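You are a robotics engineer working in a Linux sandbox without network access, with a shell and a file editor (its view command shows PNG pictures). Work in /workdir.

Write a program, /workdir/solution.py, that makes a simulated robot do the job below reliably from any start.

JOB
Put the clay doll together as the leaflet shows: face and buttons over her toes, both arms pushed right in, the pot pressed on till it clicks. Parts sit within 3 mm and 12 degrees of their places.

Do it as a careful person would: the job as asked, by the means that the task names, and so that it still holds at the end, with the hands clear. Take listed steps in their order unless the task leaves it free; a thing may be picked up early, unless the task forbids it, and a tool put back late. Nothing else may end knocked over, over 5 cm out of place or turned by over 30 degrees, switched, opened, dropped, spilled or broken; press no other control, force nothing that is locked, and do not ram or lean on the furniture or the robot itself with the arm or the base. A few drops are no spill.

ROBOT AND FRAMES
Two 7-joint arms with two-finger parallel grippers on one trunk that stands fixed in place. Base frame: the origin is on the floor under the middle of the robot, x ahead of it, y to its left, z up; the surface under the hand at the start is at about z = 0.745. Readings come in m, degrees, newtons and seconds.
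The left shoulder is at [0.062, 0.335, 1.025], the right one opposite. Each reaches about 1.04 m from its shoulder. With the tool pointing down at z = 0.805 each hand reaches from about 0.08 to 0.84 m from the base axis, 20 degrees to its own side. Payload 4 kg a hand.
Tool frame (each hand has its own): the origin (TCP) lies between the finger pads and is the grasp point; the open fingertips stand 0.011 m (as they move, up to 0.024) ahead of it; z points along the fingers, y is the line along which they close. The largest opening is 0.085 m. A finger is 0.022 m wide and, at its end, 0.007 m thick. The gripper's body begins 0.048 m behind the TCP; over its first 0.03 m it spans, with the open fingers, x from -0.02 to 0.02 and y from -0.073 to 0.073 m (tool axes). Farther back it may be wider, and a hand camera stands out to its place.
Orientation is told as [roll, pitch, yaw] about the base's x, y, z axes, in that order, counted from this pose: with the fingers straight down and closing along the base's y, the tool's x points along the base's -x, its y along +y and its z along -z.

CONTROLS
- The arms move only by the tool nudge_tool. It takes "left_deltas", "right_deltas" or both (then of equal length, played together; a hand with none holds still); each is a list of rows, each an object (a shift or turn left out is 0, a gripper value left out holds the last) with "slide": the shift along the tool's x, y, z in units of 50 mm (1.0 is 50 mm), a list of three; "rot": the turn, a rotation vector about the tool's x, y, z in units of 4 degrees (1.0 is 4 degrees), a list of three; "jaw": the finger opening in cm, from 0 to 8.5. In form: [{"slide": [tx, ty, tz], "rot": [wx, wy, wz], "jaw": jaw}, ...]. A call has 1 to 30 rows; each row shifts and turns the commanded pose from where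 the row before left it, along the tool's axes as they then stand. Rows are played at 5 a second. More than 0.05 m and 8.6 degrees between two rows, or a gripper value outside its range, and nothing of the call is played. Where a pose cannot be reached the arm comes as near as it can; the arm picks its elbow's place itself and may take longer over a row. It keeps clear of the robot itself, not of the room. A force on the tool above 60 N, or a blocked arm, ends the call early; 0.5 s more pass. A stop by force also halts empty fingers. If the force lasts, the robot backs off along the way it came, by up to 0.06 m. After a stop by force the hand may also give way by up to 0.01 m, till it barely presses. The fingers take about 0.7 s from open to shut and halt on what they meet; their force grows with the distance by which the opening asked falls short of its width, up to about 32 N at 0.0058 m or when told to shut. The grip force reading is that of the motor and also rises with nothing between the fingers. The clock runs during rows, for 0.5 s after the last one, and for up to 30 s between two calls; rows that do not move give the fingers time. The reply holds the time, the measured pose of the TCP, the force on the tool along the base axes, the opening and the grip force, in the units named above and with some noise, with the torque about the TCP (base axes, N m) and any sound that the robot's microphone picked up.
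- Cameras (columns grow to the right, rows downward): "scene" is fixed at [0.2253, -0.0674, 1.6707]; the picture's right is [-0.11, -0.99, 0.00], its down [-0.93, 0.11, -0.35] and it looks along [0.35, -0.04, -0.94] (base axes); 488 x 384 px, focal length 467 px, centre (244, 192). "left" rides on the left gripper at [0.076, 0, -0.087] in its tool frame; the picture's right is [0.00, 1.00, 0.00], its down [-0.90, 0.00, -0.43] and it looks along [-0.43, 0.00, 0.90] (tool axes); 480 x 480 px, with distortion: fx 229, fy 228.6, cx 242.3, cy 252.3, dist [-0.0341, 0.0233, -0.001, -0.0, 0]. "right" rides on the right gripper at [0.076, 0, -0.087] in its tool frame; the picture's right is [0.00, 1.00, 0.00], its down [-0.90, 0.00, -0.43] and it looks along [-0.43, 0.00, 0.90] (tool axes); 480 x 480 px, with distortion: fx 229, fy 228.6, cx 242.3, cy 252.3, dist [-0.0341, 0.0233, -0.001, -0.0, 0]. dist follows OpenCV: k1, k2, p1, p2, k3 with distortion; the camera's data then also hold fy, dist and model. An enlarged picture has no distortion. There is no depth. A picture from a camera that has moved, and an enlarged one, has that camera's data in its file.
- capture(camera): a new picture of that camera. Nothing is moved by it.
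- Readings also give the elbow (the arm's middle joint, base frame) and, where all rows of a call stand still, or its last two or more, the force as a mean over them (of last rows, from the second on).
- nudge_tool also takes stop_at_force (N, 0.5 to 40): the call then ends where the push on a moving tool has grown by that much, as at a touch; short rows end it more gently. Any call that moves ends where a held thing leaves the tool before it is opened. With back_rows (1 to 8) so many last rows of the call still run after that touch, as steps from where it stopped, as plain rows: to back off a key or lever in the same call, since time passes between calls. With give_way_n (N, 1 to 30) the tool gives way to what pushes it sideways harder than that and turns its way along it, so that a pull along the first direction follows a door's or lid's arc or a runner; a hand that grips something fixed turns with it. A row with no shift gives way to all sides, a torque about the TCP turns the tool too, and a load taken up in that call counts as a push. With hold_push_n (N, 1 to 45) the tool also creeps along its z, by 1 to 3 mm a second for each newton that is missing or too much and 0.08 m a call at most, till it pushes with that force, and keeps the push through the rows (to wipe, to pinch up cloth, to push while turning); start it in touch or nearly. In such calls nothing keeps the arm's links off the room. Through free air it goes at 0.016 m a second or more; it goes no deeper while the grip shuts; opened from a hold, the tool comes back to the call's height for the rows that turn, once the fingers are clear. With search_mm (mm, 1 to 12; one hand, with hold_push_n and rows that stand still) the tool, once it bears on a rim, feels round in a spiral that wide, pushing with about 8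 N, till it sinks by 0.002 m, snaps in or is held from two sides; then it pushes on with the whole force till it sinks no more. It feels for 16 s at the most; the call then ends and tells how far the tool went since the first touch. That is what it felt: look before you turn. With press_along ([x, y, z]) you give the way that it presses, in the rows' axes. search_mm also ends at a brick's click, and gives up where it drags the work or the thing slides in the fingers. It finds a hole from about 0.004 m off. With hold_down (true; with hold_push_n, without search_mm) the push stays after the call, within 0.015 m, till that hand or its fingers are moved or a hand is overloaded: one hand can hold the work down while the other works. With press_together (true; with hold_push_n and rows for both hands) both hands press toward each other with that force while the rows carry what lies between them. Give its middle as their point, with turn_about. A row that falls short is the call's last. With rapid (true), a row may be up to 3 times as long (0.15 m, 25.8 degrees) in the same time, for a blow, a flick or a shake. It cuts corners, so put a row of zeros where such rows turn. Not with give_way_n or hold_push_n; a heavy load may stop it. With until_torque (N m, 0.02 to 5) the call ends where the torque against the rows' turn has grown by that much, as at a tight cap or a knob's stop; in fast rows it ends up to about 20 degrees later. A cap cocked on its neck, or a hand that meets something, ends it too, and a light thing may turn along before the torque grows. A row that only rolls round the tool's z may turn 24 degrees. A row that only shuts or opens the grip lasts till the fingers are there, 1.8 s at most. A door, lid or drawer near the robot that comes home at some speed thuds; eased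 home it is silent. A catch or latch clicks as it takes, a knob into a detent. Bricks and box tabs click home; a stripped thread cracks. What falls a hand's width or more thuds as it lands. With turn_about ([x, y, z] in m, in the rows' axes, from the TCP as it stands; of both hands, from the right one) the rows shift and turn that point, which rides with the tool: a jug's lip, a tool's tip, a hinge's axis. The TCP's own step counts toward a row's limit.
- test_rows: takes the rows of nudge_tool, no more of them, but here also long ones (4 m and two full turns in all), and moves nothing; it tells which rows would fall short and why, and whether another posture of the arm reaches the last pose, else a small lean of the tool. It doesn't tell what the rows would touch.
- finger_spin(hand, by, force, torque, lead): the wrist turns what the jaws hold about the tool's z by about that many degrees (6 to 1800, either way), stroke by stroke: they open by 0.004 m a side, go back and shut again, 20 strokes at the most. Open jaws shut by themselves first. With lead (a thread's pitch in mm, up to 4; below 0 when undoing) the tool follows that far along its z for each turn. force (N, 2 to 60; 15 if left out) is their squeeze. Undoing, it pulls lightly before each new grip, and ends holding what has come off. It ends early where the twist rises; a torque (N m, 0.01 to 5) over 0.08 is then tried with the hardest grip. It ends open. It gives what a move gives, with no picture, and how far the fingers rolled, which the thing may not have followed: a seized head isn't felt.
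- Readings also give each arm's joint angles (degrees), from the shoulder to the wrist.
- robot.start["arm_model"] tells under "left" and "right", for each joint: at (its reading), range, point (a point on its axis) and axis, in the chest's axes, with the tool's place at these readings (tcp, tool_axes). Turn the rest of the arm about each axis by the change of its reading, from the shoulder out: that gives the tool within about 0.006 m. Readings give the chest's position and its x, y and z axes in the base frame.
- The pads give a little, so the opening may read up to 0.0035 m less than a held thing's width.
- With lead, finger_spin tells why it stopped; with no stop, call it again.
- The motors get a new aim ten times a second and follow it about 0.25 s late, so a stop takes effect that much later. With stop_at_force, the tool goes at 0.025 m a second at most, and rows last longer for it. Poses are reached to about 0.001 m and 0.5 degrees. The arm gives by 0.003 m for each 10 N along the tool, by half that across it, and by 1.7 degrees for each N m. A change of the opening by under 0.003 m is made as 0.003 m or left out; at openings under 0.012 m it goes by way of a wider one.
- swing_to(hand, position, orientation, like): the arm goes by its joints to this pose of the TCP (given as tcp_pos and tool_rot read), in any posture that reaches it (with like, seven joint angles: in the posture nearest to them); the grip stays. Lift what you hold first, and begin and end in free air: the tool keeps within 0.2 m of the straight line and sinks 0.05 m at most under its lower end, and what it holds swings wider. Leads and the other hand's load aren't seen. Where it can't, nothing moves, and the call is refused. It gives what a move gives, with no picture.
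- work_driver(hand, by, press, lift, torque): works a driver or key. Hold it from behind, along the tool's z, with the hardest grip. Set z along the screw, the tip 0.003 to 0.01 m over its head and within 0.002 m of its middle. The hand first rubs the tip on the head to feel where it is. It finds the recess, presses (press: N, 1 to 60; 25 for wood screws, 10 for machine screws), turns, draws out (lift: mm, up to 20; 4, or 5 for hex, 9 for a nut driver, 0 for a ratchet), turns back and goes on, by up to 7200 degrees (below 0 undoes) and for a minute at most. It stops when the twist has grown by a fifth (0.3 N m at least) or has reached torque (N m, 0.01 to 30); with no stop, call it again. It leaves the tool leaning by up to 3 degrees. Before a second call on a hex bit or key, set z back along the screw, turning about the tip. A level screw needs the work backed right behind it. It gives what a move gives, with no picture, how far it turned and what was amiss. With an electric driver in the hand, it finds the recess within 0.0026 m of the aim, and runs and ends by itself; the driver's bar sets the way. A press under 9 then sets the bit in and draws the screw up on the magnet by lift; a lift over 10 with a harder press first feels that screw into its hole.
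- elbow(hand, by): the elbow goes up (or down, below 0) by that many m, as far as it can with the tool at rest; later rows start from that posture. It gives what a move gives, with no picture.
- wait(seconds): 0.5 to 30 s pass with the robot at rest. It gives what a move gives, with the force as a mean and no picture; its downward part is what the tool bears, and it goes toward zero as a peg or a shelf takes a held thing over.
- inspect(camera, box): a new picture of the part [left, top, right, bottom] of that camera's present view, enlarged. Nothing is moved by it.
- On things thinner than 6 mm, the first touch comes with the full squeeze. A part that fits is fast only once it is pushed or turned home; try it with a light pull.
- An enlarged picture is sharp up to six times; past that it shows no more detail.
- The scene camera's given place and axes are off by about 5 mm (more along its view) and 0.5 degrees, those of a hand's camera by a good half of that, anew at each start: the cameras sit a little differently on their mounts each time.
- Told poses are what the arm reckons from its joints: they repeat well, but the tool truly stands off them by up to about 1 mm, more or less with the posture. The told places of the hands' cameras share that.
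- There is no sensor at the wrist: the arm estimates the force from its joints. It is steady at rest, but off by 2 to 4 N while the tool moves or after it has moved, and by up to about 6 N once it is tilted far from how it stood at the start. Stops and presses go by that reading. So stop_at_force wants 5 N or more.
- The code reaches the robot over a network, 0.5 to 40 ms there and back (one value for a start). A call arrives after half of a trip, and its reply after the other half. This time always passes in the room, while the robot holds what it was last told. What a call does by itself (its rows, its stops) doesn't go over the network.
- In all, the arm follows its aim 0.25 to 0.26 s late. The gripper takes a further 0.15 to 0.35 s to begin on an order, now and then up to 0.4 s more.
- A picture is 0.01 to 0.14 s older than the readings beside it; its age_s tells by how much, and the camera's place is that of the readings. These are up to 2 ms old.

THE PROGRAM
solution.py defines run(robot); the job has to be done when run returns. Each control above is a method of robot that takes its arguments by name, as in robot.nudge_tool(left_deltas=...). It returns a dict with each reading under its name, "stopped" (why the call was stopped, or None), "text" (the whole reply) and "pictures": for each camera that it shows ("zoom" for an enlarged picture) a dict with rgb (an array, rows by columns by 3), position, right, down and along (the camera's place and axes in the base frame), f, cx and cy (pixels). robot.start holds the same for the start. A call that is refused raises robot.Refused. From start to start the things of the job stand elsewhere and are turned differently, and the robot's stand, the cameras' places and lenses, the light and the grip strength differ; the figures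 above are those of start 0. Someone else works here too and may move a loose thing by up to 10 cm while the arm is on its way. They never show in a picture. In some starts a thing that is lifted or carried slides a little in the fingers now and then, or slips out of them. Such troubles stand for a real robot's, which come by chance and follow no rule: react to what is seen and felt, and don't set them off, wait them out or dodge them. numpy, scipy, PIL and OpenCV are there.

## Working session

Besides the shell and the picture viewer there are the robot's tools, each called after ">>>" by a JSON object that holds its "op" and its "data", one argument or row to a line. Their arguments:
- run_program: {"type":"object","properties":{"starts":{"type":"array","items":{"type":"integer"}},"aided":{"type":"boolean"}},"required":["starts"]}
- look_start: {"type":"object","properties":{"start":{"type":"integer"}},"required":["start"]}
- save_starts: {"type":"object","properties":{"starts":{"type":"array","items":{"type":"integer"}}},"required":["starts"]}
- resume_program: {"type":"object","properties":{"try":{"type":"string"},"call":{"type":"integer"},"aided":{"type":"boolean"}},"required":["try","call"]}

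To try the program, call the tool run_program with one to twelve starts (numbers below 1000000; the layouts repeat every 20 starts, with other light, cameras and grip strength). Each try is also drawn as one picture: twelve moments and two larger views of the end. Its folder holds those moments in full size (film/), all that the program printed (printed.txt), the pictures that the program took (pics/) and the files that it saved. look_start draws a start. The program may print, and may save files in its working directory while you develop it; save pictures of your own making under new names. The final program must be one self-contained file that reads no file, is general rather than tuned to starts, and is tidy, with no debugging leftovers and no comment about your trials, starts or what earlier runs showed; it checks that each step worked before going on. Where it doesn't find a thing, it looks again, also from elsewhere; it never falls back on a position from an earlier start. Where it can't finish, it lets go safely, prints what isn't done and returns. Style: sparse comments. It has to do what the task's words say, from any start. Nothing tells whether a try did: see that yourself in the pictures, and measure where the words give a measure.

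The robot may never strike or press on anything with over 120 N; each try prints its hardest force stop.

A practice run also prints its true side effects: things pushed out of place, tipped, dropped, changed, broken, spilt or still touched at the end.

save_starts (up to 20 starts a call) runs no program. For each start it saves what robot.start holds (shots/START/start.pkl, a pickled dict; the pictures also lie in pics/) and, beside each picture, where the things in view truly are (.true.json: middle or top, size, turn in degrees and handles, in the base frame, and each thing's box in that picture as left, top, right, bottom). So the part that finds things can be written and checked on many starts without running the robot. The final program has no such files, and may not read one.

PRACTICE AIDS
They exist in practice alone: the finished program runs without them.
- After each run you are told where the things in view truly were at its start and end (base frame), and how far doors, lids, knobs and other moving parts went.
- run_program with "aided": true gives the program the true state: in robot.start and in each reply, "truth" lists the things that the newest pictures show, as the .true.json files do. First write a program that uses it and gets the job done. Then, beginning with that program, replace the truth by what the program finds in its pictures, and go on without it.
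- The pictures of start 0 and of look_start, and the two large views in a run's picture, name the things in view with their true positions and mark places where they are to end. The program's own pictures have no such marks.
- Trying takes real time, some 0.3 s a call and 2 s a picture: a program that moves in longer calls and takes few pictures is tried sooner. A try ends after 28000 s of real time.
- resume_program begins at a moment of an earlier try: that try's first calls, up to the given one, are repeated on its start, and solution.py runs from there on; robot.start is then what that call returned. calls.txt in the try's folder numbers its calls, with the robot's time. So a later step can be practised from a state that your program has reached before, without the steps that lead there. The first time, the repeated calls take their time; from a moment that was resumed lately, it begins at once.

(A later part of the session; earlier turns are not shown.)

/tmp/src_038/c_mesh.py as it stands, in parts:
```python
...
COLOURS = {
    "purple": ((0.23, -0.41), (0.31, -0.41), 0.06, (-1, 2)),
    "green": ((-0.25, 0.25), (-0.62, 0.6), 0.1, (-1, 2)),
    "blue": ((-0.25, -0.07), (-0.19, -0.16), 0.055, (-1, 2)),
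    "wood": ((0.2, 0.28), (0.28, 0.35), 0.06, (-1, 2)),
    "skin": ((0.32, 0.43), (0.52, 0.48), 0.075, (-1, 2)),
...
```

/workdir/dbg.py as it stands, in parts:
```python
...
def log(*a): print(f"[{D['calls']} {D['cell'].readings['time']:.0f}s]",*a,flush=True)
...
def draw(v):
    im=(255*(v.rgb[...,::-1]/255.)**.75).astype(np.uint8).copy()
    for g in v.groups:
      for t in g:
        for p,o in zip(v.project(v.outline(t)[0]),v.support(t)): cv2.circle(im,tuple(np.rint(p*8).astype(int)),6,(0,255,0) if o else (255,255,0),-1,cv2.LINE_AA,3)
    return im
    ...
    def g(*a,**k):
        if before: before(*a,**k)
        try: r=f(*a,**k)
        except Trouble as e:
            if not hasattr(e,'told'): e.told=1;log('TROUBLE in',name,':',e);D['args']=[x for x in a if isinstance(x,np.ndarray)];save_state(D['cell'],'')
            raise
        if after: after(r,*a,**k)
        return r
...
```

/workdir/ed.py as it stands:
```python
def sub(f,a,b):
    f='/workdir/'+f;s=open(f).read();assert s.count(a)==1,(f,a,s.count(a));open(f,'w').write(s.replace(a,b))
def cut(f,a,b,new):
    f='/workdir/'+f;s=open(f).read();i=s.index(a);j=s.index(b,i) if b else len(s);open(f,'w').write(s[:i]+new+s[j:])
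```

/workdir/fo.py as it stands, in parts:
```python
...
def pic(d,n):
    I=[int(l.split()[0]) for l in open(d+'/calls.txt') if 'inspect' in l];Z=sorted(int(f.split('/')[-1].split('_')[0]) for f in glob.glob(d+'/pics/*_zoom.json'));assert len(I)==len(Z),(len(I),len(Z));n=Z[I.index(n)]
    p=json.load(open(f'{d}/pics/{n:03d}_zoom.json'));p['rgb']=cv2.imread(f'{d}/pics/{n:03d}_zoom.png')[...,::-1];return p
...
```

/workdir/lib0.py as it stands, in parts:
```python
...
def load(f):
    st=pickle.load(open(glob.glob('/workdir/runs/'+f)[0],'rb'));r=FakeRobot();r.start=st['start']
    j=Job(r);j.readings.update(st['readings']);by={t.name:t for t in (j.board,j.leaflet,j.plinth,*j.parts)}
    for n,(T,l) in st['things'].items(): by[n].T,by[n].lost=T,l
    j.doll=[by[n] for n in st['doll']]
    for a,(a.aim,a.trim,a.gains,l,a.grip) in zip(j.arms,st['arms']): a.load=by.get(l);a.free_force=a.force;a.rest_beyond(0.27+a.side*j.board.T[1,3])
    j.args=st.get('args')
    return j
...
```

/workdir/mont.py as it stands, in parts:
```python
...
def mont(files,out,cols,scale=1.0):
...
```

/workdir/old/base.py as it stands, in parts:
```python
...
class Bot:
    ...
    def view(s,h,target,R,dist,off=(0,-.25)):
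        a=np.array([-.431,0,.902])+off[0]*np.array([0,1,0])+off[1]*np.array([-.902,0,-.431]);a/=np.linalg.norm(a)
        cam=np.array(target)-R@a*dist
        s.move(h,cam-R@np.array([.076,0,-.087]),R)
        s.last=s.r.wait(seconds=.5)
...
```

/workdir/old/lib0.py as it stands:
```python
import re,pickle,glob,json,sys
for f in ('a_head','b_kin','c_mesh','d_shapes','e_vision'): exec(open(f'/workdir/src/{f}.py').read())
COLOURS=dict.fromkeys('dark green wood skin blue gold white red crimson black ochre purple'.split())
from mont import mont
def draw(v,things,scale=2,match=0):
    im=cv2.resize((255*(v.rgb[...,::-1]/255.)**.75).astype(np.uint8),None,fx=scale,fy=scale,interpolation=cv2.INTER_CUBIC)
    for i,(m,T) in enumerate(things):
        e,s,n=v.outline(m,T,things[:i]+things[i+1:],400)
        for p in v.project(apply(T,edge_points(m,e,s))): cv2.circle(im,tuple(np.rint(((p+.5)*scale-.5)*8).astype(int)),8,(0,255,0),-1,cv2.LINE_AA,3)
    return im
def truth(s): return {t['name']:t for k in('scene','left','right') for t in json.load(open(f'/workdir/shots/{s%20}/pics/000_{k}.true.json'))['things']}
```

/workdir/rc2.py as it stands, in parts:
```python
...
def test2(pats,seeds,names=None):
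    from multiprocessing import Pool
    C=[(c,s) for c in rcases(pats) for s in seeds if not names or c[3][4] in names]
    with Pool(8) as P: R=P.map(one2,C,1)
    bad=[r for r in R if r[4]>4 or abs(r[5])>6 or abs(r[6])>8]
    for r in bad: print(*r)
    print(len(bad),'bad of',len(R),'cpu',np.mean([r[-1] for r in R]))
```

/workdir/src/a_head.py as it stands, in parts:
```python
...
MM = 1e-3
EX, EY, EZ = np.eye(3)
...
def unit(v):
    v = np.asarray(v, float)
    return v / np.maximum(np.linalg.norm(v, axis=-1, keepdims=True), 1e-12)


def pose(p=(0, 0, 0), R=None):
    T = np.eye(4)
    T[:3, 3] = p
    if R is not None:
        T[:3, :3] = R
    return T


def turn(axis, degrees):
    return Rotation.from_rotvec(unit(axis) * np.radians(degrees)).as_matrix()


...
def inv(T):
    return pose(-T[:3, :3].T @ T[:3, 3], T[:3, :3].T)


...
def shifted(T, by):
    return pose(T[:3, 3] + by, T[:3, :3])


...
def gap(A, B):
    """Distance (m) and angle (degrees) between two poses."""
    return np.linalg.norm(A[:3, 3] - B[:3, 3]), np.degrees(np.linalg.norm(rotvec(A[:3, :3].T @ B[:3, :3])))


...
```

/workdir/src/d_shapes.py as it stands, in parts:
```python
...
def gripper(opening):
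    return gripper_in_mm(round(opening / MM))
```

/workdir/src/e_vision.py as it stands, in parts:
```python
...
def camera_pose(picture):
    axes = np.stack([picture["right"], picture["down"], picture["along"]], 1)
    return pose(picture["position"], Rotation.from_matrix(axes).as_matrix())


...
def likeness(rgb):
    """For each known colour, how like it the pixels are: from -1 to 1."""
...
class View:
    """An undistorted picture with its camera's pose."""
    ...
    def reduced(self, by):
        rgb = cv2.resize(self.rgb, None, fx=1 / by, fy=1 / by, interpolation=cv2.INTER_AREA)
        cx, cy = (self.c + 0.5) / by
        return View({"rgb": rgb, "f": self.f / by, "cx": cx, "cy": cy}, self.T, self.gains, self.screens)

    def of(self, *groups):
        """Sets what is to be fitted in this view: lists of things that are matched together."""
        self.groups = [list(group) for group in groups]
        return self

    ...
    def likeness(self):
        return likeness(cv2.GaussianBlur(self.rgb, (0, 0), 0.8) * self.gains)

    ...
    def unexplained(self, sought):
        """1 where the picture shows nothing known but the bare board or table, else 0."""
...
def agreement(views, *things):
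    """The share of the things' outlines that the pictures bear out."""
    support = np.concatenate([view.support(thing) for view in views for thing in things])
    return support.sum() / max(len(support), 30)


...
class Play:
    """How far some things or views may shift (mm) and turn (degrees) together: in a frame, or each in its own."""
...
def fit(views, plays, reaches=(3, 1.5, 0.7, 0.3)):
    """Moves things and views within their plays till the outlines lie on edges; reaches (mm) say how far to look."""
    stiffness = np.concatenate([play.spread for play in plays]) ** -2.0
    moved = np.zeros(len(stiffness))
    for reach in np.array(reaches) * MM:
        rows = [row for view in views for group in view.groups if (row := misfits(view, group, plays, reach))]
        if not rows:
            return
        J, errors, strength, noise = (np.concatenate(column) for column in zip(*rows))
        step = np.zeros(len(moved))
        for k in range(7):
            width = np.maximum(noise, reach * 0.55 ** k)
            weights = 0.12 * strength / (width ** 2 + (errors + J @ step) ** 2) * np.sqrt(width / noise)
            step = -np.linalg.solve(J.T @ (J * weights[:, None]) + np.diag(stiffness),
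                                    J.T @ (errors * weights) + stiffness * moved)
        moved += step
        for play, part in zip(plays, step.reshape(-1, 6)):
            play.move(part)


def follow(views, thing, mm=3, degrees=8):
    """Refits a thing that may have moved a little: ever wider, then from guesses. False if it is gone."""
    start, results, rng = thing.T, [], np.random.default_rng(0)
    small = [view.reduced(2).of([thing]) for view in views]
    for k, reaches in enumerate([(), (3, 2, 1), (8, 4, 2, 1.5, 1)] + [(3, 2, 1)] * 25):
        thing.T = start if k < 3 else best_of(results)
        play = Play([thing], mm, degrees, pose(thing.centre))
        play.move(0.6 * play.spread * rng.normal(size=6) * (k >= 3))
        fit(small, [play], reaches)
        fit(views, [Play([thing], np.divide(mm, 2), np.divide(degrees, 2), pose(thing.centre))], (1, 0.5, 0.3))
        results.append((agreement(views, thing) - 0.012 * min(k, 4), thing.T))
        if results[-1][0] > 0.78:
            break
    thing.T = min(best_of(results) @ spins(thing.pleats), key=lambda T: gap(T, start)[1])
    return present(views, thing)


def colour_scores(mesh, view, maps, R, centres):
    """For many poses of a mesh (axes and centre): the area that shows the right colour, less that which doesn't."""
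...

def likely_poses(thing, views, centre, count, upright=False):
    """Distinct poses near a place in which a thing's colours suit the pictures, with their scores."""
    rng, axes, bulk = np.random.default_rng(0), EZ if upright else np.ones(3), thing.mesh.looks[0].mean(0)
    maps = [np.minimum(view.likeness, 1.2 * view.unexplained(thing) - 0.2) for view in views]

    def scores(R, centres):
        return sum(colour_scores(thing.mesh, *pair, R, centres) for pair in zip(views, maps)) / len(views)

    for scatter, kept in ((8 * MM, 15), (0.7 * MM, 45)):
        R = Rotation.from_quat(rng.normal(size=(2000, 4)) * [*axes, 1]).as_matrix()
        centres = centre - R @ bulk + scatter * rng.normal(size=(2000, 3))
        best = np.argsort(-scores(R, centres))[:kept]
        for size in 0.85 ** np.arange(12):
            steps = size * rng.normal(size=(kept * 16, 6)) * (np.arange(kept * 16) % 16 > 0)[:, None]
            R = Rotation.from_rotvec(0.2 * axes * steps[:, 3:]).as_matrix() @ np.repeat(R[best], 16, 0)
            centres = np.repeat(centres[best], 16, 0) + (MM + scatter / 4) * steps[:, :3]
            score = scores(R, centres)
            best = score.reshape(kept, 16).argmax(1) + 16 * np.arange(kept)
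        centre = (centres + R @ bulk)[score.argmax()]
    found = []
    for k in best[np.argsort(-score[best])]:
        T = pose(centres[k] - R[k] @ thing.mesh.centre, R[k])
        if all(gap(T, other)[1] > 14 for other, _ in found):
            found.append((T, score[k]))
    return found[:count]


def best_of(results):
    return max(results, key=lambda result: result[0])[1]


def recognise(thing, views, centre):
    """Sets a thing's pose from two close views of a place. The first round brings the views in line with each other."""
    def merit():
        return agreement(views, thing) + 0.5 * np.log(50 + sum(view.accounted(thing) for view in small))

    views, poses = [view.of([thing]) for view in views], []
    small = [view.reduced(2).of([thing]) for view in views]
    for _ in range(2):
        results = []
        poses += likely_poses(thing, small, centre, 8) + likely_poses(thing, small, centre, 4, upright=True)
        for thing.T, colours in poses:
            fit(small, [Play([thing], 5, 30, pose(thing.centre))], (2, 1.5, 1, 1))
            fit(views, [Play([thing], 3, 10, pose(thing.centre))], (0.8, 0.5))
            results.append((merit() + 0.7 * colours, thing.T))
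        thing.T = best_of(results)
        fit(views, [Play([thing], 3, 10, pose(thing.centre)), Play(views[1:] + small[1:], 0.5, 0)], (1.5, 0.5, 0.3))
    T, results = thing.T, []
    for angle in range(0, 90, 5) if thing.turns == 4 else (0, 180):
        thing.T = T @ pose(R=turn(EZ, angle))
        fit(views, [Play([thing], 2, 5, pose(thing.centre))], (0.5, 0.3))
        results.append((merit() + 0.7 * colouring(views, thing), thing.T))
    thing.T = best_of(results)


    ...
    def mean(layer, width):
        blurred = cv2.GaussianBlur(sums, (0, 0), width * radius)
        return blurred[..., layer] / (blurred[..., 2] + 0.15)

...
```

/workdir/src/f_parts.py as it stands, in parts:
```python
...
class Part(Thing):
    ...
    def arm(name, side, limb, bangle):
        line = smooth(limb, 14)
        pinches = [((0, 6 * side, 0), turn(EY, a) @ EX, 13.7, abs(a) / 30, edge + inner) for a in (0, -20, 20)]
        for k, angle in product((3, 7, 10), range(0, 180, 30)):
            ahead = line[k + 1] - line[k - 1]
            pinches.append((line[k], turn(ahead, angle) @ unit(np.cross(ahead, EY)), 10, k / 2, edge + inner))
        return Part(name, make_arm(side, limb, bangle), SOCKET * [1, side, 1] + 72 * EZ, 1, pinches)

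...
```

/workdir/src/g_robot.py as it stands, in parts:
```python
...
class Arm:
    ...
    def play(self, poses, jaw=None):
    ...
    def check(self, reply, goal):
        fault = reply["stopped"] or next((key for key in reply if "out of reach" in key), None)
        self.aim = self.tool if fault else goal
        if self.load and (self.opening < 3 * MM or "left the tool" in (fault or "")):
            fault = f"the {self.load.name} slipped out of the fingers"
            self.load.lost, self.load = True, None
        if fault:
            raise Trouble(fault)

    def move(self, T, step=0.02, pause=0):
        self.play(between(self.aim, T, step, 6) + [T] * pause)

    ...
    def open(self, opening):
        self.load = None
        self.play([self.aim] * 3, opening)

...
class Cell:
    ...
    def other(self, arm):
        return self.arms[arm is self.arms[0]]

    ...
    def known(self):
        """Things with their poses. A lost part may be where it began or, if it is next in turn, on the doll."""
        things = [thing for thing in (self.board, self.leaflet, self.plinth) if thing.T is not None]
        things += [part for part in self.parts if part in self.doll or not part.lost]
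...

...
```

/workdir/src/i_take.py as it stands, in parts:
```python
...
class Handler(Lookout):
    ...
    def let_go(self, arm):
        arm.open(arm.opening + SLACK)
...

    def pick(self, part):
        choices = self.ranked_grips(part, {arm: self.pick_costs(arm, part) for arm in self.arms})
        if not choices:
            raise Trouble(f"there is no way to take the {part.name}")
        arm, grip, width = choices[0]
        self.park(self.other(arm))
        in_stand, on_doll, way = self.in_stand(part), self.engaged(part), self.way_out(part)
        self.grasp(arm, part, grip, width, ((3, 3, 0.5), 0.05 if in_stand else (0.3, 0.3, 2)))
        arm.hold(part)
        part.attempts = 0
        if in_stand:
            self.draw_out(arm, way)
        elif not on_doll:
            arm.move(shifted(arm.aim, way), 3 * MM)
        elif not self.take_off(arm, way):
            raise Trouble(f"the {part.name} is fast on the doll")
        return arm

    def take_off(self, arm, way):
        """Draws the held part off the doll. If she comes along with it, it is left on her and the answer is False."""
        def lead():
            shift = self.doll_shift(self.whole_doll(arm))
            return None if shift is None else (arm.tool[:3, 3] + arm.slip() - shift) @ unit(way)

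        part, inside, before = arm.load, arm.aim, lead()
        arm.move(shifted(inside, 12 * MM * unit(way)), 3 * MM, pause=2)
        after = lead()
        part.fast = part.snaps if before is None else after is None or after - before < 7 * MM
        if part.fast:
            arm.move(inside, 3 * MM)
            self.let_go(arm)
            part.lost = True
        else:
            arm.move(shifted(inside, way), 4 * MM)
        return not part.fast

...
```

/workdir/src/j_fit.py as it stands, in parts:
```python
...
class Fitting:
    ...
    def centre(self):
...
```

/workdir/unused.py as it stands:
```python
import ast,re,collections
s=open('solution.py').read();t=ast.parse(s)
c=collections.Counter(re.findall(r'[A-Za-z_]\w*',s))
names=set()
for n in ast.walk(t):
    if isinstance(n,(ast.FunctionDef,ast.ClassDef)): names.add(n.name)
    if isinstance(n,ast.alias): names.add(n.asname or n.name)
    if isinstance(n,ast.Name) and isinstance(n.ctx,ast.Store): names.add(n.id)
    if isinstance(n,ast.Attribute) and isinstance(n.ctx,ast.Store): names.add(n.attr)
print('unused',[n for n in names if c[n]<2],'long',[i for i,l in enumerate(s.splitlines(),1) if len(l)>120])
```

View /workdir/runs/046_start160/film.png

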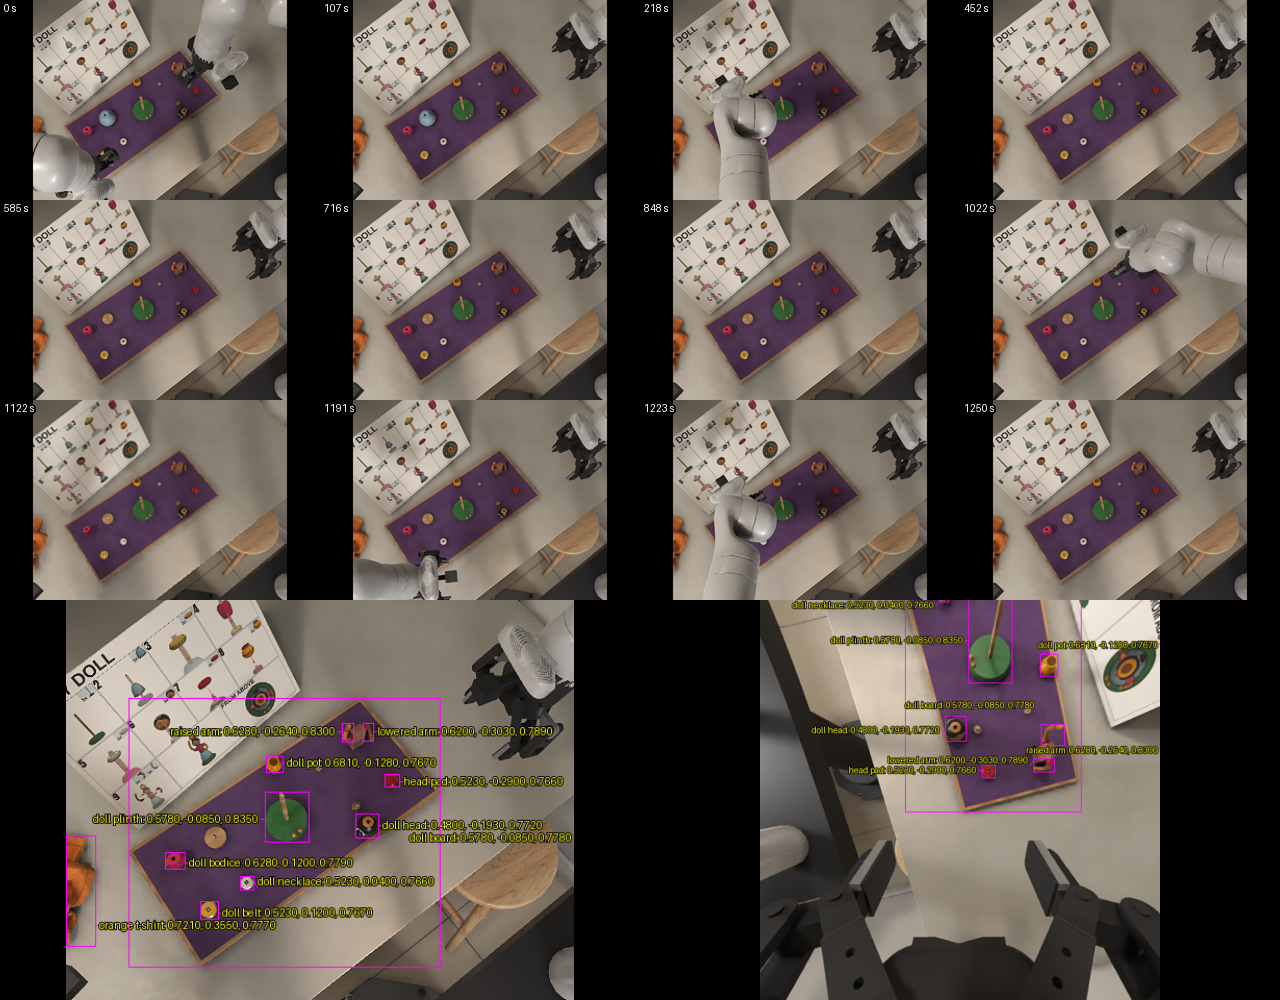

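```bash
cd /workdir && cat > t3.py <<'EOF'
import pickle,glob,re
for f in sorted(glob.glob('runs/*/log.txt')):
    L=open(f).read()
    for m in re.finditer(r"\[(\d+) \d+s\]   ! nudge_tool .*row (\d+) \((\w+) hand\): the held thing left",L):
        try: r=pickle.load(open(f.replace('log.txt',f'state_{m[1]}.pkl'),'rb'))
        except Exception as e: print(f,m[1],'nostate');continue
        w=re.findall(r'shut ([\d.]+)',L[:m.start()])[-1:];g=re.findall(r'GRASP (\w+)',L[:m.start()])[-1:]
        R=r['readings'];t=[(v['centre'],v['tilt']) for k,v in r['truth'].items() if g and g[0] in k]
        print(f[5:-8],m[1],'row',m[2],g,w,R[m[3]+'_opening'],R[m[3]+'_grasp_force'],R[m[3]+'_tcp_pos'],t)
EOF
python3 t3.py
```

```text
021_start2 766 row 11 ['raised'] ['0.0141'] 0.0 19.7 [0.5055, 0.0396, 0.8483] [([0.406, 0.159, 0.808], 71)]
021_start4 761 row 13 ['raised'] ['0.0136'] 0.0 21.7 [0.5963, 0.0464, 0.8236] [([0.568, -0.088, 0.796], 95)]
026_start4 662 row 5 [] [] 0.01 0.1 [0.5224, 0.0396, 0.8493] []
034_start36 657 row 22 ['pad'] ['0.0239'] 0.0 23.6 [0.4867, -0.2716, 1.0064] [([0.312, -0.213, 0.768], 133)]
038_start36 101 row 6 ['skirt'] ['0.0564'] 0.0204 1.4 [0.4925, -0.0563, 0.9135] [([0.444, -0.039, 0.779], 107)]
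040_start36 490 row 3 ['head'] ['0.0364'] 0.0248 0.1 [0.4531, -0.2742, 0.8606] [([0.45, -0.269, 0.77], 137), ([0.423, -0.34, 0.766], 0)]
040_start89 97 row 6 ['skirt'] ['0.0564'] 0.03 2.0 [0.5767, 0.0913, 0.8966] [([0.596, 0.102, 0.78], 0)]
043_start123 100 row 5 ['skirt'] ['0.0559'] 0.0126 1.5 [0.5875, 0.0981, 0.881] [([0.612, 0.118, 0.789], 24)]
044_start123 635 row 1 ['lowered'] ['0.0137'] 0.0 21.9 [0.63, -0.2306, 0.8181] []
046_start160 88 row 9 ['skirt'] ['0.0563'] 0.048 31.2 [0.6285, 0.0474, 0.8109] []
046_start160 441 row 9 ['skirt'] ['0.0557'] 0.0122 1.9 [0.2972, 0.2913, 0.8042] []
```

```bash
cd /workdir; sed -n '56,72p;296p;298,312p' runs/046_start160/log.txt | sed -E 's/ +/ /g; s/\[ /[/g; s/ \]/]/g; s/cam (\S+) \[.*/cam \1/' | cut -c1-210; ls runs/046_start160 | grep -E '^d0(10|4[2-6])' | tr '\n' ' '
```

```text
[100 186s] sightings skirt [[312.5 290. 765.]]
[102 194s] travel left [320.5 319.58 874.74] az -105 tilt 25 cam 0.4
[104 200s] travel left [346.47 323.75 868.49] az -135 tilt 15 cam -0.3
[105 200s] ABSENT 0.24 0.71 skirt [314.51 293.05 779.82] [179.71 -28.04 -166.06] 
[106 213s] travel left [450. 270. 1040.] az -75 tilt 20 cam 0.3
[107 218s] travel left [599.29 35.89 974.4] az 0 tilt 25 cam 0.4
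[110 218s] sightings skirt []
[111 222s] travel left [450. 270. 1040.] az -75 tilt 20 cam 0.3
[112 227s] travel right [599.48 -204.48 972.13] az 0 tilt 25 cam 0.4
[115 227s] sightings skirt [[312.5 290. 765.]]
[116 231s] travel right [450. -354.34 1040.] az 75 tilt 20 cam 0.3
[118 239s] travel left [320.5 319.58 874.74] az -105 tilt 25 cam 0.4
[120 245s] travel left [346.47 323.75 868.49] az -135 tilt 15 cam -0.3
[121 245s] ABSENT 0.26 0.73 skirt [314.81 293.1 773.26] [-168.6 -14.57 -163.71] 
[122 258s] travel left [450. 270. 1040.] az -75 tilt 20 cam 0.3
[124 263s] travel left [393.13 90.73 972.53] az -120 tilt 25 cam 0.4
[127 263s] sightings skirt []
[441 1136s] ! nudge_tool {'stopped': 'stopped in row 9 (right hand): the held thing left the tool; the commanded pose is now the measured one', 'heard': 'crash'}
Trying again: the skirt slipped out of the fingers.
[443 1145s] travel right [450. -354.34 1040.] az 75 tilt 20 cam 0.3
[447 1161s] travel right [514.22 -83.84 845.81] az 0 tilt 45 cam -0.7
[448 1161s] present 0.97 0.91 plinth [578.73 -84.26 754.9] [0.01 -0. -0.04] 
[449 1161s] ABSENT 0.15 0.00 skirt [578.76 -84.32 766.62] [-0.07 0.01 -0.37] 
[449 1161s] ABSENT 0.00 0.00 skirt [578.73 -84.28 908.9] [0.01 -0. -0.04] 
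[449 1161s] SEAT skirt False [140. 0. 0.]
[449 1161s] >>> FIND
[451 1170s] travel right [450. -354.34 1040.] az 75 tilt 20 cam 0.3
[454 1170s] sightings skirt []
[455 1174s] travel left [599.97 35.19 973.15] az 0 tilt 25 cam 0.4
[458 1174s] sightings skirt []
[459 1179s] travel left [450. 270. 1040.] az -75 tilt 20 cam 0.3
[460 1184s] travel right [599.96 -204.44 972.75] az 0 tilt 25 cam 0.4
[463 1184s] sightings skirt []
d0100_022_over.jpg d0105_023_skirt.jpg d0422_095_skirt.jpg d0434_096_skirt.jpg d0436_097_skirt.jpg d0448_098_plinth.jpg d0449_099_skirt.jpg d0449_100_skirt.jpg d0454_101_over.jpg d0458_102_over.jpg d0463_103_over.jpg d0468_104_over.jpg 
```

```bash
cd /workdir && python3 - <<'EOF'
import cv2,numpy as np
d='runs/046_start160/'
a=cv2.imread(d+'d0105_023_skirt.jpg');b=cv2.imread(d+'d0422_095_skirt.jpg');c=cv2.imread(d+'d0434_096_skirt.jpg');e=cv2.imread(d+'d0436_097_skirt.jpg')
cv2.imwrite('/tmp/a.png',cv2.resize(np.vstack([np.hstack([a,c]),np.hstack([b,e])]),None,fx=.75,fy=.75,interpolation=cv2.INTER_AREA))
EOF
```

```text
(no output)
```

View /tmp/a.png

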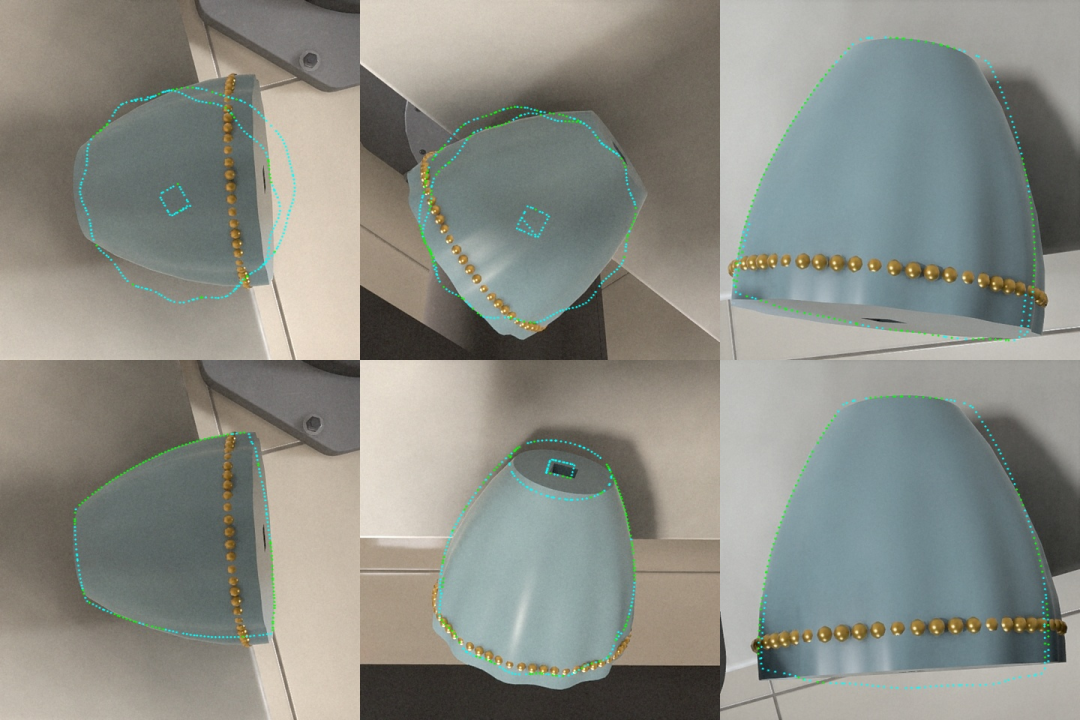

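```bash
cd /workdir; cat rc2.py | head -30; cat > rc3.py <<'EOF'
exec(open('fo.py').read())
d='runs/046_start160';L=open(d+'/log.txt').read()
j=load('046_start160/state_138.pkl');p=j.parts[0];a=j.arms[0]
I=[int(l.split()[0]) for l in open(d+'/calls.txt') if 'inspect' in l]
def V(c,a):
    q=pic(d,c);return View(q,camera_pose(q)@a.trim,a.gains,j.known()+[(gripper(.085),camera_pose(q)@inv(a.mount))])
def ypr(T): return Rotation.from_matrix(T[:3,:3]).as_euler('xyz',degrees=True)
EOF
cat > t3.py <<'EOF'
exec(open('rc3.py').read())
views=[V(c,a).of([p]) for c in (103,105)];small=[v.reduced(2).of([p]) for v in views];c=np.array([.3125,.29,.765])
k=list(COLOURS).index('blue');print(a.gains,COLOURS['blue'])
for T,s in likely_poses(p,small,c,8):
    p.T=T;z0=T[:3,2]
    fit(small,[Play([p],5,30,pose(p.centre))],(2,1.5,1,1));fit(views,[Play([p],3,10,pose(p.centre))],(.8,.5))
    print(f'{s:.2f}',z0,p.T[:3,2],p.centre*1000,f'{agreement(views,p):.2f}')
mont([cv2.cvtColor(np.uint8(127*(v.likeness[k]+1).clip(0,2)),cv2.COLOR_GRAY2BGR) for v in small],'/tmp/a.png',2)
EOF
./py t3.py
```

```text
exec(open('rc.py').read())
_rng=np.random.default_rng
def one2(a):
    case,seed=a
    np.random.default_rng=lambda s=0:_rng(s+100*seed)
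    return one(case)
def test2(pats,seeds,names=None):
    from multiprocessing import Pool
    C=[(c,s) for c in rcases(pats) for s in seeds if not names or c[3][4] in names]
    with Pool(8) as P: R=P.map(one2,C,1)
    bad=[r for r in R if r[4]>4 or abs(r[5])>6 or abs(r[6])>8]
    for r in bad: print(*r)
    print(len(bad),'bad of',len(R),'cpu',np.mean([r[-1] for r in R]))
[0.95 1.05 1.1 ] ((-0.25, -0.07), (-0.19, -0.16), 0.055, (-1, 2))
0.53 [-0.35 -0.28 -0.9 ] [-0.4  -0.26 -0.88] [303.93 286.68 753.19] 0.22
0.52 [-0.24 -0.21 -0.95] [-0.3  -0.28 -0.91] [303.59 285.29 754.31] 0.18
0.52 [-0.13 -0.2  -0.97] [-0.23 -0.14 -0.96] [303.01 285.84 746.98] 0.15
0.52 [-0.34  0.09 -0.93] [-0.28  0.08 -0.96] [305.17 283.83 748.18] 0.16
0.52 [-0.1  -0.21 -0.97] [-0.04 -0.28 -0.96] [308.2  282.67 755.33] 0.17
0.51 [-0.09 -0.06 -0.99] [-0.1  -0.05 -0.99] [307.48 286.31 752.  ] 0.18
0.51 [-0.36 -0.32 -0.88] [-0.3  -0.35 -0.89] [307.78 283.22 753.44] 0.25
0.51 [-0.15 -0.46 -0.87] [-0.11 -0.49 -0.87] [305.8  281.91 752.13] 0.19
```

View /tmp/a.png

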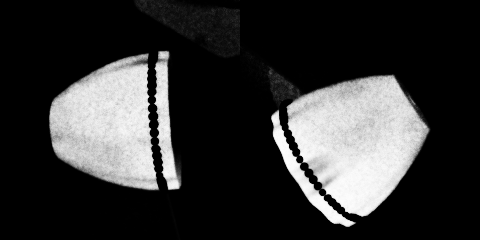

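```bash
cd /workdir && cat rc.py; cat > e.py <<'EOF'
exec(open('ed.py').read())
sub('src/e_vision.py','''def likely_poses(thing, views, centre, count, upright=False):''','''def likely_poses(thing, views, place, count, upright=False):''')
sub('src/e_vision.py','''    def scores(R, centres):
        return sum(colour_scores(thing.mesh, *pair, R, centres) for pair in zip(views, maps)) / len(views)

''','''    eyes, centre = np.array([[view.T[:3, 3]] for view in views]), place

    def scores(R, centres):
        nearness = ((eyes - place) ** 2).sum(2) / ((eyes - centres) ** 2).sum(2)
        return (nearness * [colour_scores(thing.mesh, *pair, R, centres) for pair in zip(views, maps)]).mean(0)

''')
sub('src/e_vision.py','''for view in views]

    eyes,''','''for view in views]
    eyes,''')
EOF
cp src/e_vision.py /tmp/e_old.py; python3 e.py; ./py t3.py
```

```text
exec(open('fo.py').read())
def rcases(pats):
  for d in sorted(sum((glob.glob('runs/'+p) for p in pats),[])):
    try: L=open(d+'/log.txt').read()
    except: continue
    m=re.search(r"\[(\d+) \d+s\] === SAVED survey",L)
    if not m: continue
    I=[int(l.split()[0]) for l in open(d+'/calls.txt') if 'inspect' in l];on=0
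    for l in L.split('\n'):
        if 'sightings' in l: on=1
        if 'GRASP' in l or 'SAVED' in l or 'TROUBLE in find' in l: on=0
        x=re.search(r'\[(\d+) \d+s\] (present|ABSENT) (\S+) (\S+) ([a-z ]+) \[(.*?)\] \[(.*?)\] TRUE d\[(.*?)\] yaw (\S+) tilt (\d+)',l)
        if not(x and on) or np.linalg.norm(num(x[8]))>40: continue
        yield d,m[1],[c for c in I if c<=int(x[1])][-2:],x.groups()
def setup(case):
    d,s,cs,x=case;j=load(f'{d[5:]}/state_{s}.pkl');p=next(q for q in j.parts if q.name==x[4])
    p.T=pose(num(x[5])*MM,Rotation.from_euler('xyz',num(x[6]),degrees=True).as_matrix());c=p.centre-num(x[7])*MM;p.lost=True
    P=[pic(d,k) for k in cs];L=open(d+'/log.txt').read();a=j.arms[re.findall(r'travel (\w+)',L[:L.index(f'[{x[0]} ')])[-1]=='right']
    V=[View(q,camera_pose(q)@a.trim,a.gains,j.known()+[(gripper(.085),camera_pose(q)@inv(a.mount))]) for q in P]
    return j,p,V,c
def one(case):
    j,p,V,c=setup(case);x=case[3];t=time.process_time()
    o,r=V[0].T[:3,3],[unit(v.T[:3,:3]@[*((v.size/2-v.c)/v.f),1]) for v in V];s=np.linalg.lstsq(np.stack([r[0],-r[1]],1),V[1].T[:3,3]-o,rcond=None)[0];place=o+s[0]*r[0]
    recognise(p,V,place);R=p.T[:3,:3];tilt=np.degrees(np.arccos(R[2,2]));tilt=min(tilt,180-tilt) if p.flat else tilt
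    yaw=(np.degrees(np.arctan2(R[1,0],R[0,0]))-float(x[8])+180/p.turns)%(360/p.turns)-180/p.turns
    return case[0][5:],x[0],p.name,round(agreement(V,p),2),round(float(np.linalg.norm(p.centre-c))*1000,1),round(tilt-int(x[9])),round(yaw) if int(x[9])<5 else 0,round(time.process_time()-t,1)
def test(pats,all=0):
    from multiprocessing import Pool
    with Pool(8) as P: R=P.map(one,list(rcases(pats)))
    bad=[r for r in R if r[4]>4 or abs(r[5])>6 or abs(r[6])>8]
    for r in R if all else bad: print(*r)
    print(len(bad),'bad of',len(R),'cpu',np.mean([r[-1] for r in R]))
[0.95 1.05 1.1 ] ((-0.25, -0.07), (-0.19, -0.16), 0.055, (-1, 2))
0.48 [-0.35  0.11 -0.93] [-0.36  0.06 -0.93] [305.08 286.8  759.7 ] 0.17
0.48 [-0.16 -0.02 -0.99] [-0.19  0.04 -0.98] [308.37 289.09 757.56] 0.16
0.48 [-0.42 -0.08 -0.91] [-0.46 -0.05 -0.89] [302.39 285.98 756.72] 0.17
0.46 [-0.32 -0.12 -0.94] [-0.31 -0.08 -0.95] [305.94 288.33 761.69] 0.15
0.46 [-0.41 -0.17 -0.9 ] [-0.41 -0.2  -0.89] [305.86 288.05 758.33] 0.22
0.46 [-0.43 -0.46 -0.78] [-0.45 -0.42 -0.78] [306.4  287.55 758.74] 0.22
0.46 [-0.35 -0.31 -0.89] [-0.4  -0.23 -0.89] [306.15 287.89 758.27] 0.24
0.46 [-0.3  -0.03 -0.95] [-0.3   0.08 -0.95] [305.95 288.87 755.69] 0.16
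```

```bash
cd /workdir && cat > t3.py <<'EOF'
exec(open('rc3.py').read())
views=[V(c,a).of([p]) for c in (103,105)];small=[v.reduced(2).of([p]) for v in views];c=np.array([.3125,.29,.765])
print([v.T[:3,3] for v in views],[unit(c-v.T[:3,3]) for v in views])
maps=[np.minimum(v.likeness,1.2*v.unexplained(p)-.2) for v in small]
res=[]
for az in range(0,360,30):
    R=turn(EZ,az)@turn(EY,95);p.T=pose(c+[0,0,.006]-R@p.mesh.centre,R)
    fit(small,[Play([p],10,30,pose(p.centre))],(10,8,6,4,3,2,2,1.5,1,1));fit(views,[Play([p],3,10,pose(p.centre)),Play(views[1:],.001,0)],(1.5,.8,.5))
    res.append((agreement(views,p),p.T))
for s,T in sorted(res,key=lambda r:-r[0])[:4]:
    p.T=T;print(f'{s:.2f}',T[:3,2],p.centre*1000,[colour_scores(p.mesh,v,m,T[None,:3,:3],p.centre[None]) for v,m in zip(small,maps)])
p.T=best_of(res)
mont([draw(v)[...,::-1] for v in views],'/tmp/a.png',2,.8)
EOF
./py t3.py
```

```text
[array([0.31, 0.29, 0.98]), array([0.41, 0.39, 0.93])] [array([-0.01,  0.  , -1.  ]), array([-0.45, -0.46, -0.76])]
0.59 [ 0.96 -0.18 -0.21] [313.92 289.25 768.64] [array([0.21]), array([0.5])]
0.36 [-0.58  0.8   0.1 ] [309.07 292.27 769.59] [array([0.17]), array([0.41])]
0.23 [-0.47 -0.88 -0.1 ] [309.87 287.15 768.33] [array([0.27]), array([0.33])]
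0.23 [ 0.91 -0.4  -0.11] [315.78 286.88 772.73] [array([0.19]), array([0.4])]
```

View /tmp/a.png

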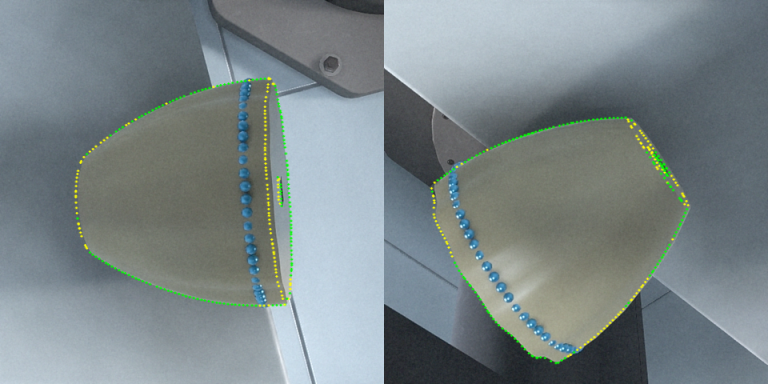

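```bash
cd /workdir; grep -n "class Mesh" -A34 src/c_mesh.py | cut -d- -f2- | head -36; grep -n "def looks" -A16 src/c_mesh.py | cut -d- -f2-
```

```text
22:class Mesh:
    """Coloured quads, built from grids of points in mm."""

    def __init__(self, *pieces):
        vertices, quads, colours, count = [], [], [], 0
        for grid, colour in pieces:
            index = count + np.arange(grid[..., 0].size).reshape(grid.shape[:2])
            nxt = np.roll(index, -1, 1)
            quads.append(np.stack([index[:-1], nxt[:-1], nxt[1:], index[1:]], -1).reshape(-1, 4))
            rows = [colour] * (len(grid) - 1) if isinstance(colour, str) else colour
            colours.append(np.repeat([list(COLOURS).index(c) for c in rows], grid.shape[1]))
            vertices.append(grid.reshape(-1, 3) * MM)
            count += index.size
        self.vertices, self.quads, self.colours = np.vstack(vertices), np.vstack(quads), np.concatenate(colours)
        corners = self.vertices[self.quads]
        cross = np.cross(corners[:, 2] - corners[:, 0], corners[:, 3] - corners[:, 1])
        self.areas, self.normals, self.middles = np.linalg.norm(cross, axis=1) / 2, unit(cross), corners.mean(1)
        self.centre = (self.vertices.min(0) + self.vertices.max(0)) / 2
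        self.radius = np.linalg.norm(self.vertices - self.centre, axis=1).max()

        sides = np.stack([self.quads, np.roll(self.quads, -1, 1)], -1).reshape(-1, 2)
        keys = sides.min(1) * count + sides.max(1)
        first = np.unique(keys, return_index=True)[1]
        last = len(keys) - 1 - np.unique(keys[::-1], return_index=True)[1]
        self.edges, self.flanks = sides[first], np.stack([first, last], 1) // 4
        a, b = self.flanks.T
        creased = (self.normals[a] * self.normals[b]).sum(1) < 0.6
        self.sharp = (a == b) | creased | (self.colours[a] != self.colours[b])

    def scatter(self, count):
        """Points spread over the surface, and the quads they lie on."""
        rng = np.random.default_rng(0)
        faces = np.searchsorted(np.cumsum(self.areas), (np.arange(count) + 0.5) / count * self.areas.sum())
        u, v = rng.random((2, count, 1))
        c = self.vertices[self.quads[faces]]
64:    def looks(self):
        """Surface points about the centre, their colours, directions to look from, and the area each shows to each."""
        points, faces = self.scatter(700)
        sides = directions(120)
        shown = np.maximum(0, sides @ self.normals[faces].T) * self.areas.sum() / len(points)
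        for row, side in zip(shown, sides):
            row[row > 0] *= ~self.hides(self.centre + 0.2 * side, points[row > 0], 0.1 * MM)
        outer = shown.any(0)
        return points[outer] - self.centre, self.colours[faces[outer]], sides, shown[:, outer]

    def hides(self, eye, points, slack=0.5 * MM):
        """Which of the points this mesh hides from the eye."""
        rays = points - eye
        hidden = np.linalg.norm(np.cross(unit(rays), self.centre - eye), axis=1) < self.radius
        if hidden.any():
            quads = self.quads[((eye - self.middles) * self.normals).sum(1) > 0]
            corners = self.vertices[np.vstack([quads[:, :3], quads[:, [0, 2, 3]]])] - eye
```

```bash
cd /workdir && cat >> rc3.py <<'EOF'
_rng=np.random.default_rng
def sk(x):
    cs,seed=x;np.random.default_rng=lambda s=0:_rng(s+100*seed)
    hand=j.arms[re.findall(r'travel (\w+)',L[:L.index(f'[{cs[1]} ')])[-1]=='right']
    W=[V(c,hand) for c in cs];t=time.process_time()
    o,r=W[0].T[:3,3],[unit(v.T[:3,:3]@[*((v.size/2-v.c)/v.f),1]) for v in W];s=np.linalg.lstsq(np.stack([r[0],-r[1]],1),W[1].T[:3,3]-o,rcond=None)[0]
    recognise(p,W,o+s[0]*r[0]);spin=np.degrees(np.arctan2(p.T[2,1],p.T[2,0]))%90
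    return f'{cs[1]} {agreement(W,p):.2f} {p.T[:3,2].round(1)} z{p.centre[2]*1000:.0f} spin {spin:.0f} {time.process_time()-t:.0f}s'
def sktest(seeds=(0,1,2,3)):
    from multiprocessing import Pool
    with Pool(4) as P: R=P.map(sk,[(cs,s) for cs in ((103,105),(420,422)) for s in seeds],1)
    print('\n'.join(R))
EOF
cat > e.py <<'EOF'
exec(open('ed.py').read())
sub('src/e_vision.py','''        if all(gap(T, other)[1] > 14 for other, _ in found):''','''        if all(gap(T, other)[1] > 14 and (thing.turns == 1 or T[:3, 2] @ other[:3, 2] < 0.9) for other, _ in found):''')
sub('src/e_vision.py','''(2, 1.5, 1, 1))
            fit(views, [Play([thing], 3, 10, pose(thing.centre))], (0.8, 0.5))''','''(8, 6, 4, 3) * (thing.mesh.radius > 0.035) + (2, 1.5, 1, 1))
            fit(views, [Play([thing], 3, 10, pose(thing.centre))], (0.8, 0.5))''')
EOF
python3 e.py; sed -i 's/(thing.mesh.radius > 0.035)/int(thing.mesh.radius > 0.035)/' src/e_vision.py; cat > t3.py <<'EOF'
exec(open('rc3.py').read())
print([(q.name,round(q.mesh.radius*1000),round(np.sqrt(q.mesh.areas.sum())*1000)) for q in j.parts]);sktest()
EOF
./py t3.py
```

```text
[('skirt', 38, 111), ('belt', 16, 49), ('bodice', 21, 68), ('necklace', 12, 45), ('head', 24, 94), ('pad', 13, 41), ('pot', 16, 55), ('raised arm', 34, 52), ('lowered arm', 23, 45)]
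105 0.95 [ 1.  -0.2 -0.2] z769 spin 14 8s
105 0.95 [ 1.  -0.2 -0.2] z769 spin 14 9s
105 0.26 [-0.3  0.  -0.9] z756 spin 58 7s
105 0.95 [ 1.  -0.2 -0.2] z769 spin 14 8s
422 0.61 [ 1.  -0.2 -0.1] z769 spin 46 8s
422 0.60 [ 1.  -0.2 -0.1] z769 spin 13 8s
422 0.60 [ 1.  -0.2 -0.1] z769 spin 76 8s
422 0.61 [ 1.  -0.2 -0.1] z769 spin 46 8s
```

```bash
cd /workdir && cat > e.py <<'EOF'
exec(open('ed.py').read())
sub('src/e_vision.py',''' and (thing.turns == 1 or T[:3, 2] @ other[:3, 2] < 0.9) for''',''' for''')
sub('src/e_vision.py','''count, upright=False):
    """Distinct poses near a place in which a thing's colours suit the pictures, with their scores."""''','''count, tilt=None):
    """Distinct poses near a place, at one tilt or any, in which a thing's colours suit the pictures; with scores."""''')
sub('src/e_vision.py','EZ if upright else np.ones(3)','np.ones(3) if tilt is None else EZ')
sub('src/e_vision.py','''* [*axes, 1]).as_matrix()
''','''* [*axes, 1]).as_matrix() @ turn(EY, tilt or 0)
''')
sub('src/e_vision.py','''        poses += likely_poses(thing, small, centre, 8) + likely_poses(thing, small, centre, 4, upright=True)
''','''        for count, tilt in ((8, None), (4, 0), (3, 100)):
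            poses += likely_poses(thing, small, centre, count, tilt)
''')
EOF
python3 e.py; cat > t3.py <<'EOF'
exec(open('rc3.py').read())
sktest()
hand=j.arms[re.findall(r'travel (\w+)',L[:L.index('[422 ')])[-1]=='right'];print(hand.name)
W=[V(c,hand) for c in (420,422)];recognise(p,W,np.array([.3125,.29,.765]))
print([agreement([w],p) for w in W])
mont([draw(v) for v in W],'/tmp/a.png',2,.9)
EOF
./py t3.py
```

```text
105 0.95 [ 1.  -0.2 -0.2] z769 spin 15 14s
105 0.95 [ 1.  -0.2 -0.2] z769 spin 14 14s
105 0.95 [ 1.  -0.2 -0.2] z769 spin 14 13s
105 0.95 [ 1.  -0.2 -0.2] z769 spin 14 12s
422 0.94 [ 1.  -0.2 -0.2] z769 spin 15 13s
422 0.95 [ 1.  -0.2 -0.2] z769 spin 14 13s
422 0.94 [ 1.  -0.2 -0.2] z769 spin 15 14s
422 0.94 [ 1.  -0.2 -0.2] z769 spin 15 13s
left
[np.float64(0.9431818181818182), np.float64(0.9391634980988594)]
```

View /tmp/a.png

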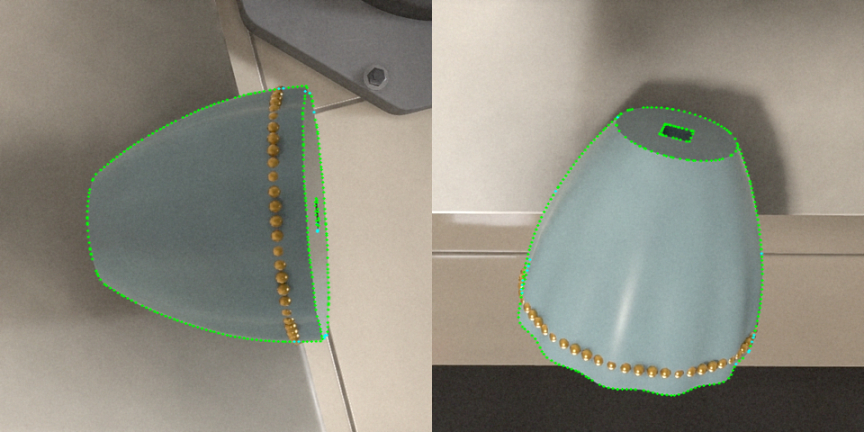

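```bash
cd /workdir && cat > e.py <<'EOF'
exec(open('ed.py').read())
sub('src/g_robot.py','''        if self.load and (self.opening < 3 * MM or "left the tool" in (fault or "")):
''','''        if self.load and "left the tool" in (fault or ""):
            fault = f"the {self.load.name} has slid in the fingers"
            self.play([self.aim] * 5, 0)
        if self.load and self.opening < 3 * MM:
''')
sub('src/i_take.py','''            arm.move(shifted(arm.aim, way), 3 * MM)
        elif not self.take_off''','''            self.lift(arm, way)
        elif not self.take_off''')
sub('src/i_take.py','''    def take_off(self''','''    def lift(self, arm, way):
        """Lifts the held part a little. If it slips, it is let go while it is still low."""
        part = arm.load
        try:
            arm.move(shifted(arm.aim, way), 3 * MM)
        except Trouble:
            part.lost = True
            self.let_go(arm)
            raise

    def take_off(self''')
sub('src/e_vision.py','''(8, 6, 4, 3) * int(thing.mesh.radius > 0.035) + (2, 1.5, 1, 1))''','''reaches)''')
sub('src/e_vision.py','''    for _ in range(2):
        results = []''','''    reaches = (8, 6, 4, 3, 2, 1.5, 1, 1) if thing.mesh.radius > 35 * MM else (2, 1.5, 1, 1)
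    for _ in range(2):
        results = []''')
EOF
python3 e.py && ./build.sh && python3 unused.py; cat > t3.py <<'EOF'
exec(open('rc2.py').read())
test2(['040_*','038_start36','038_start7[178]','036_*','034_start[13]*','033_start[13]*','029_start[37]'],(0,))
EOF
timeout 570 ./py t3.py
```

```text
2146 solution.py
unused ['run'] long []
033_start16 62 head 0.57 7.5 -41 0 9.7
034_start36 65 head 0.57 7.2 -41 0 9.8
034_start36 672 pad 0.9 0.8 -179 0 11.9
3 bad of 65 cpu 10.898461538461538
```

```bash
cd /workdir && cat > t3.py <<'EOF'
exec(open('rc2.py').read())
if sys.argv[1]=='flat':
    s=open('src/e_vision.py').read();s=s[s.index('def likely_poses'):s.index('def best_of')];exec(s.replace('(nearness * [','(nearness**0 * ['))
test2(['033_start16','034_start36','034_start16','036_start36','040_start36','038_start36'],(1,2,3),['head'])
EOF
timeout 280 ./py t3.py near; timeout 280 ./py t3.py flat
```

```text
0 bad of 24 cpu 9.666666666666666
038_start36 65 head 0.66 6.8 -45 0 9.4
1 bad of 24 cpu 9.575000000000001
```

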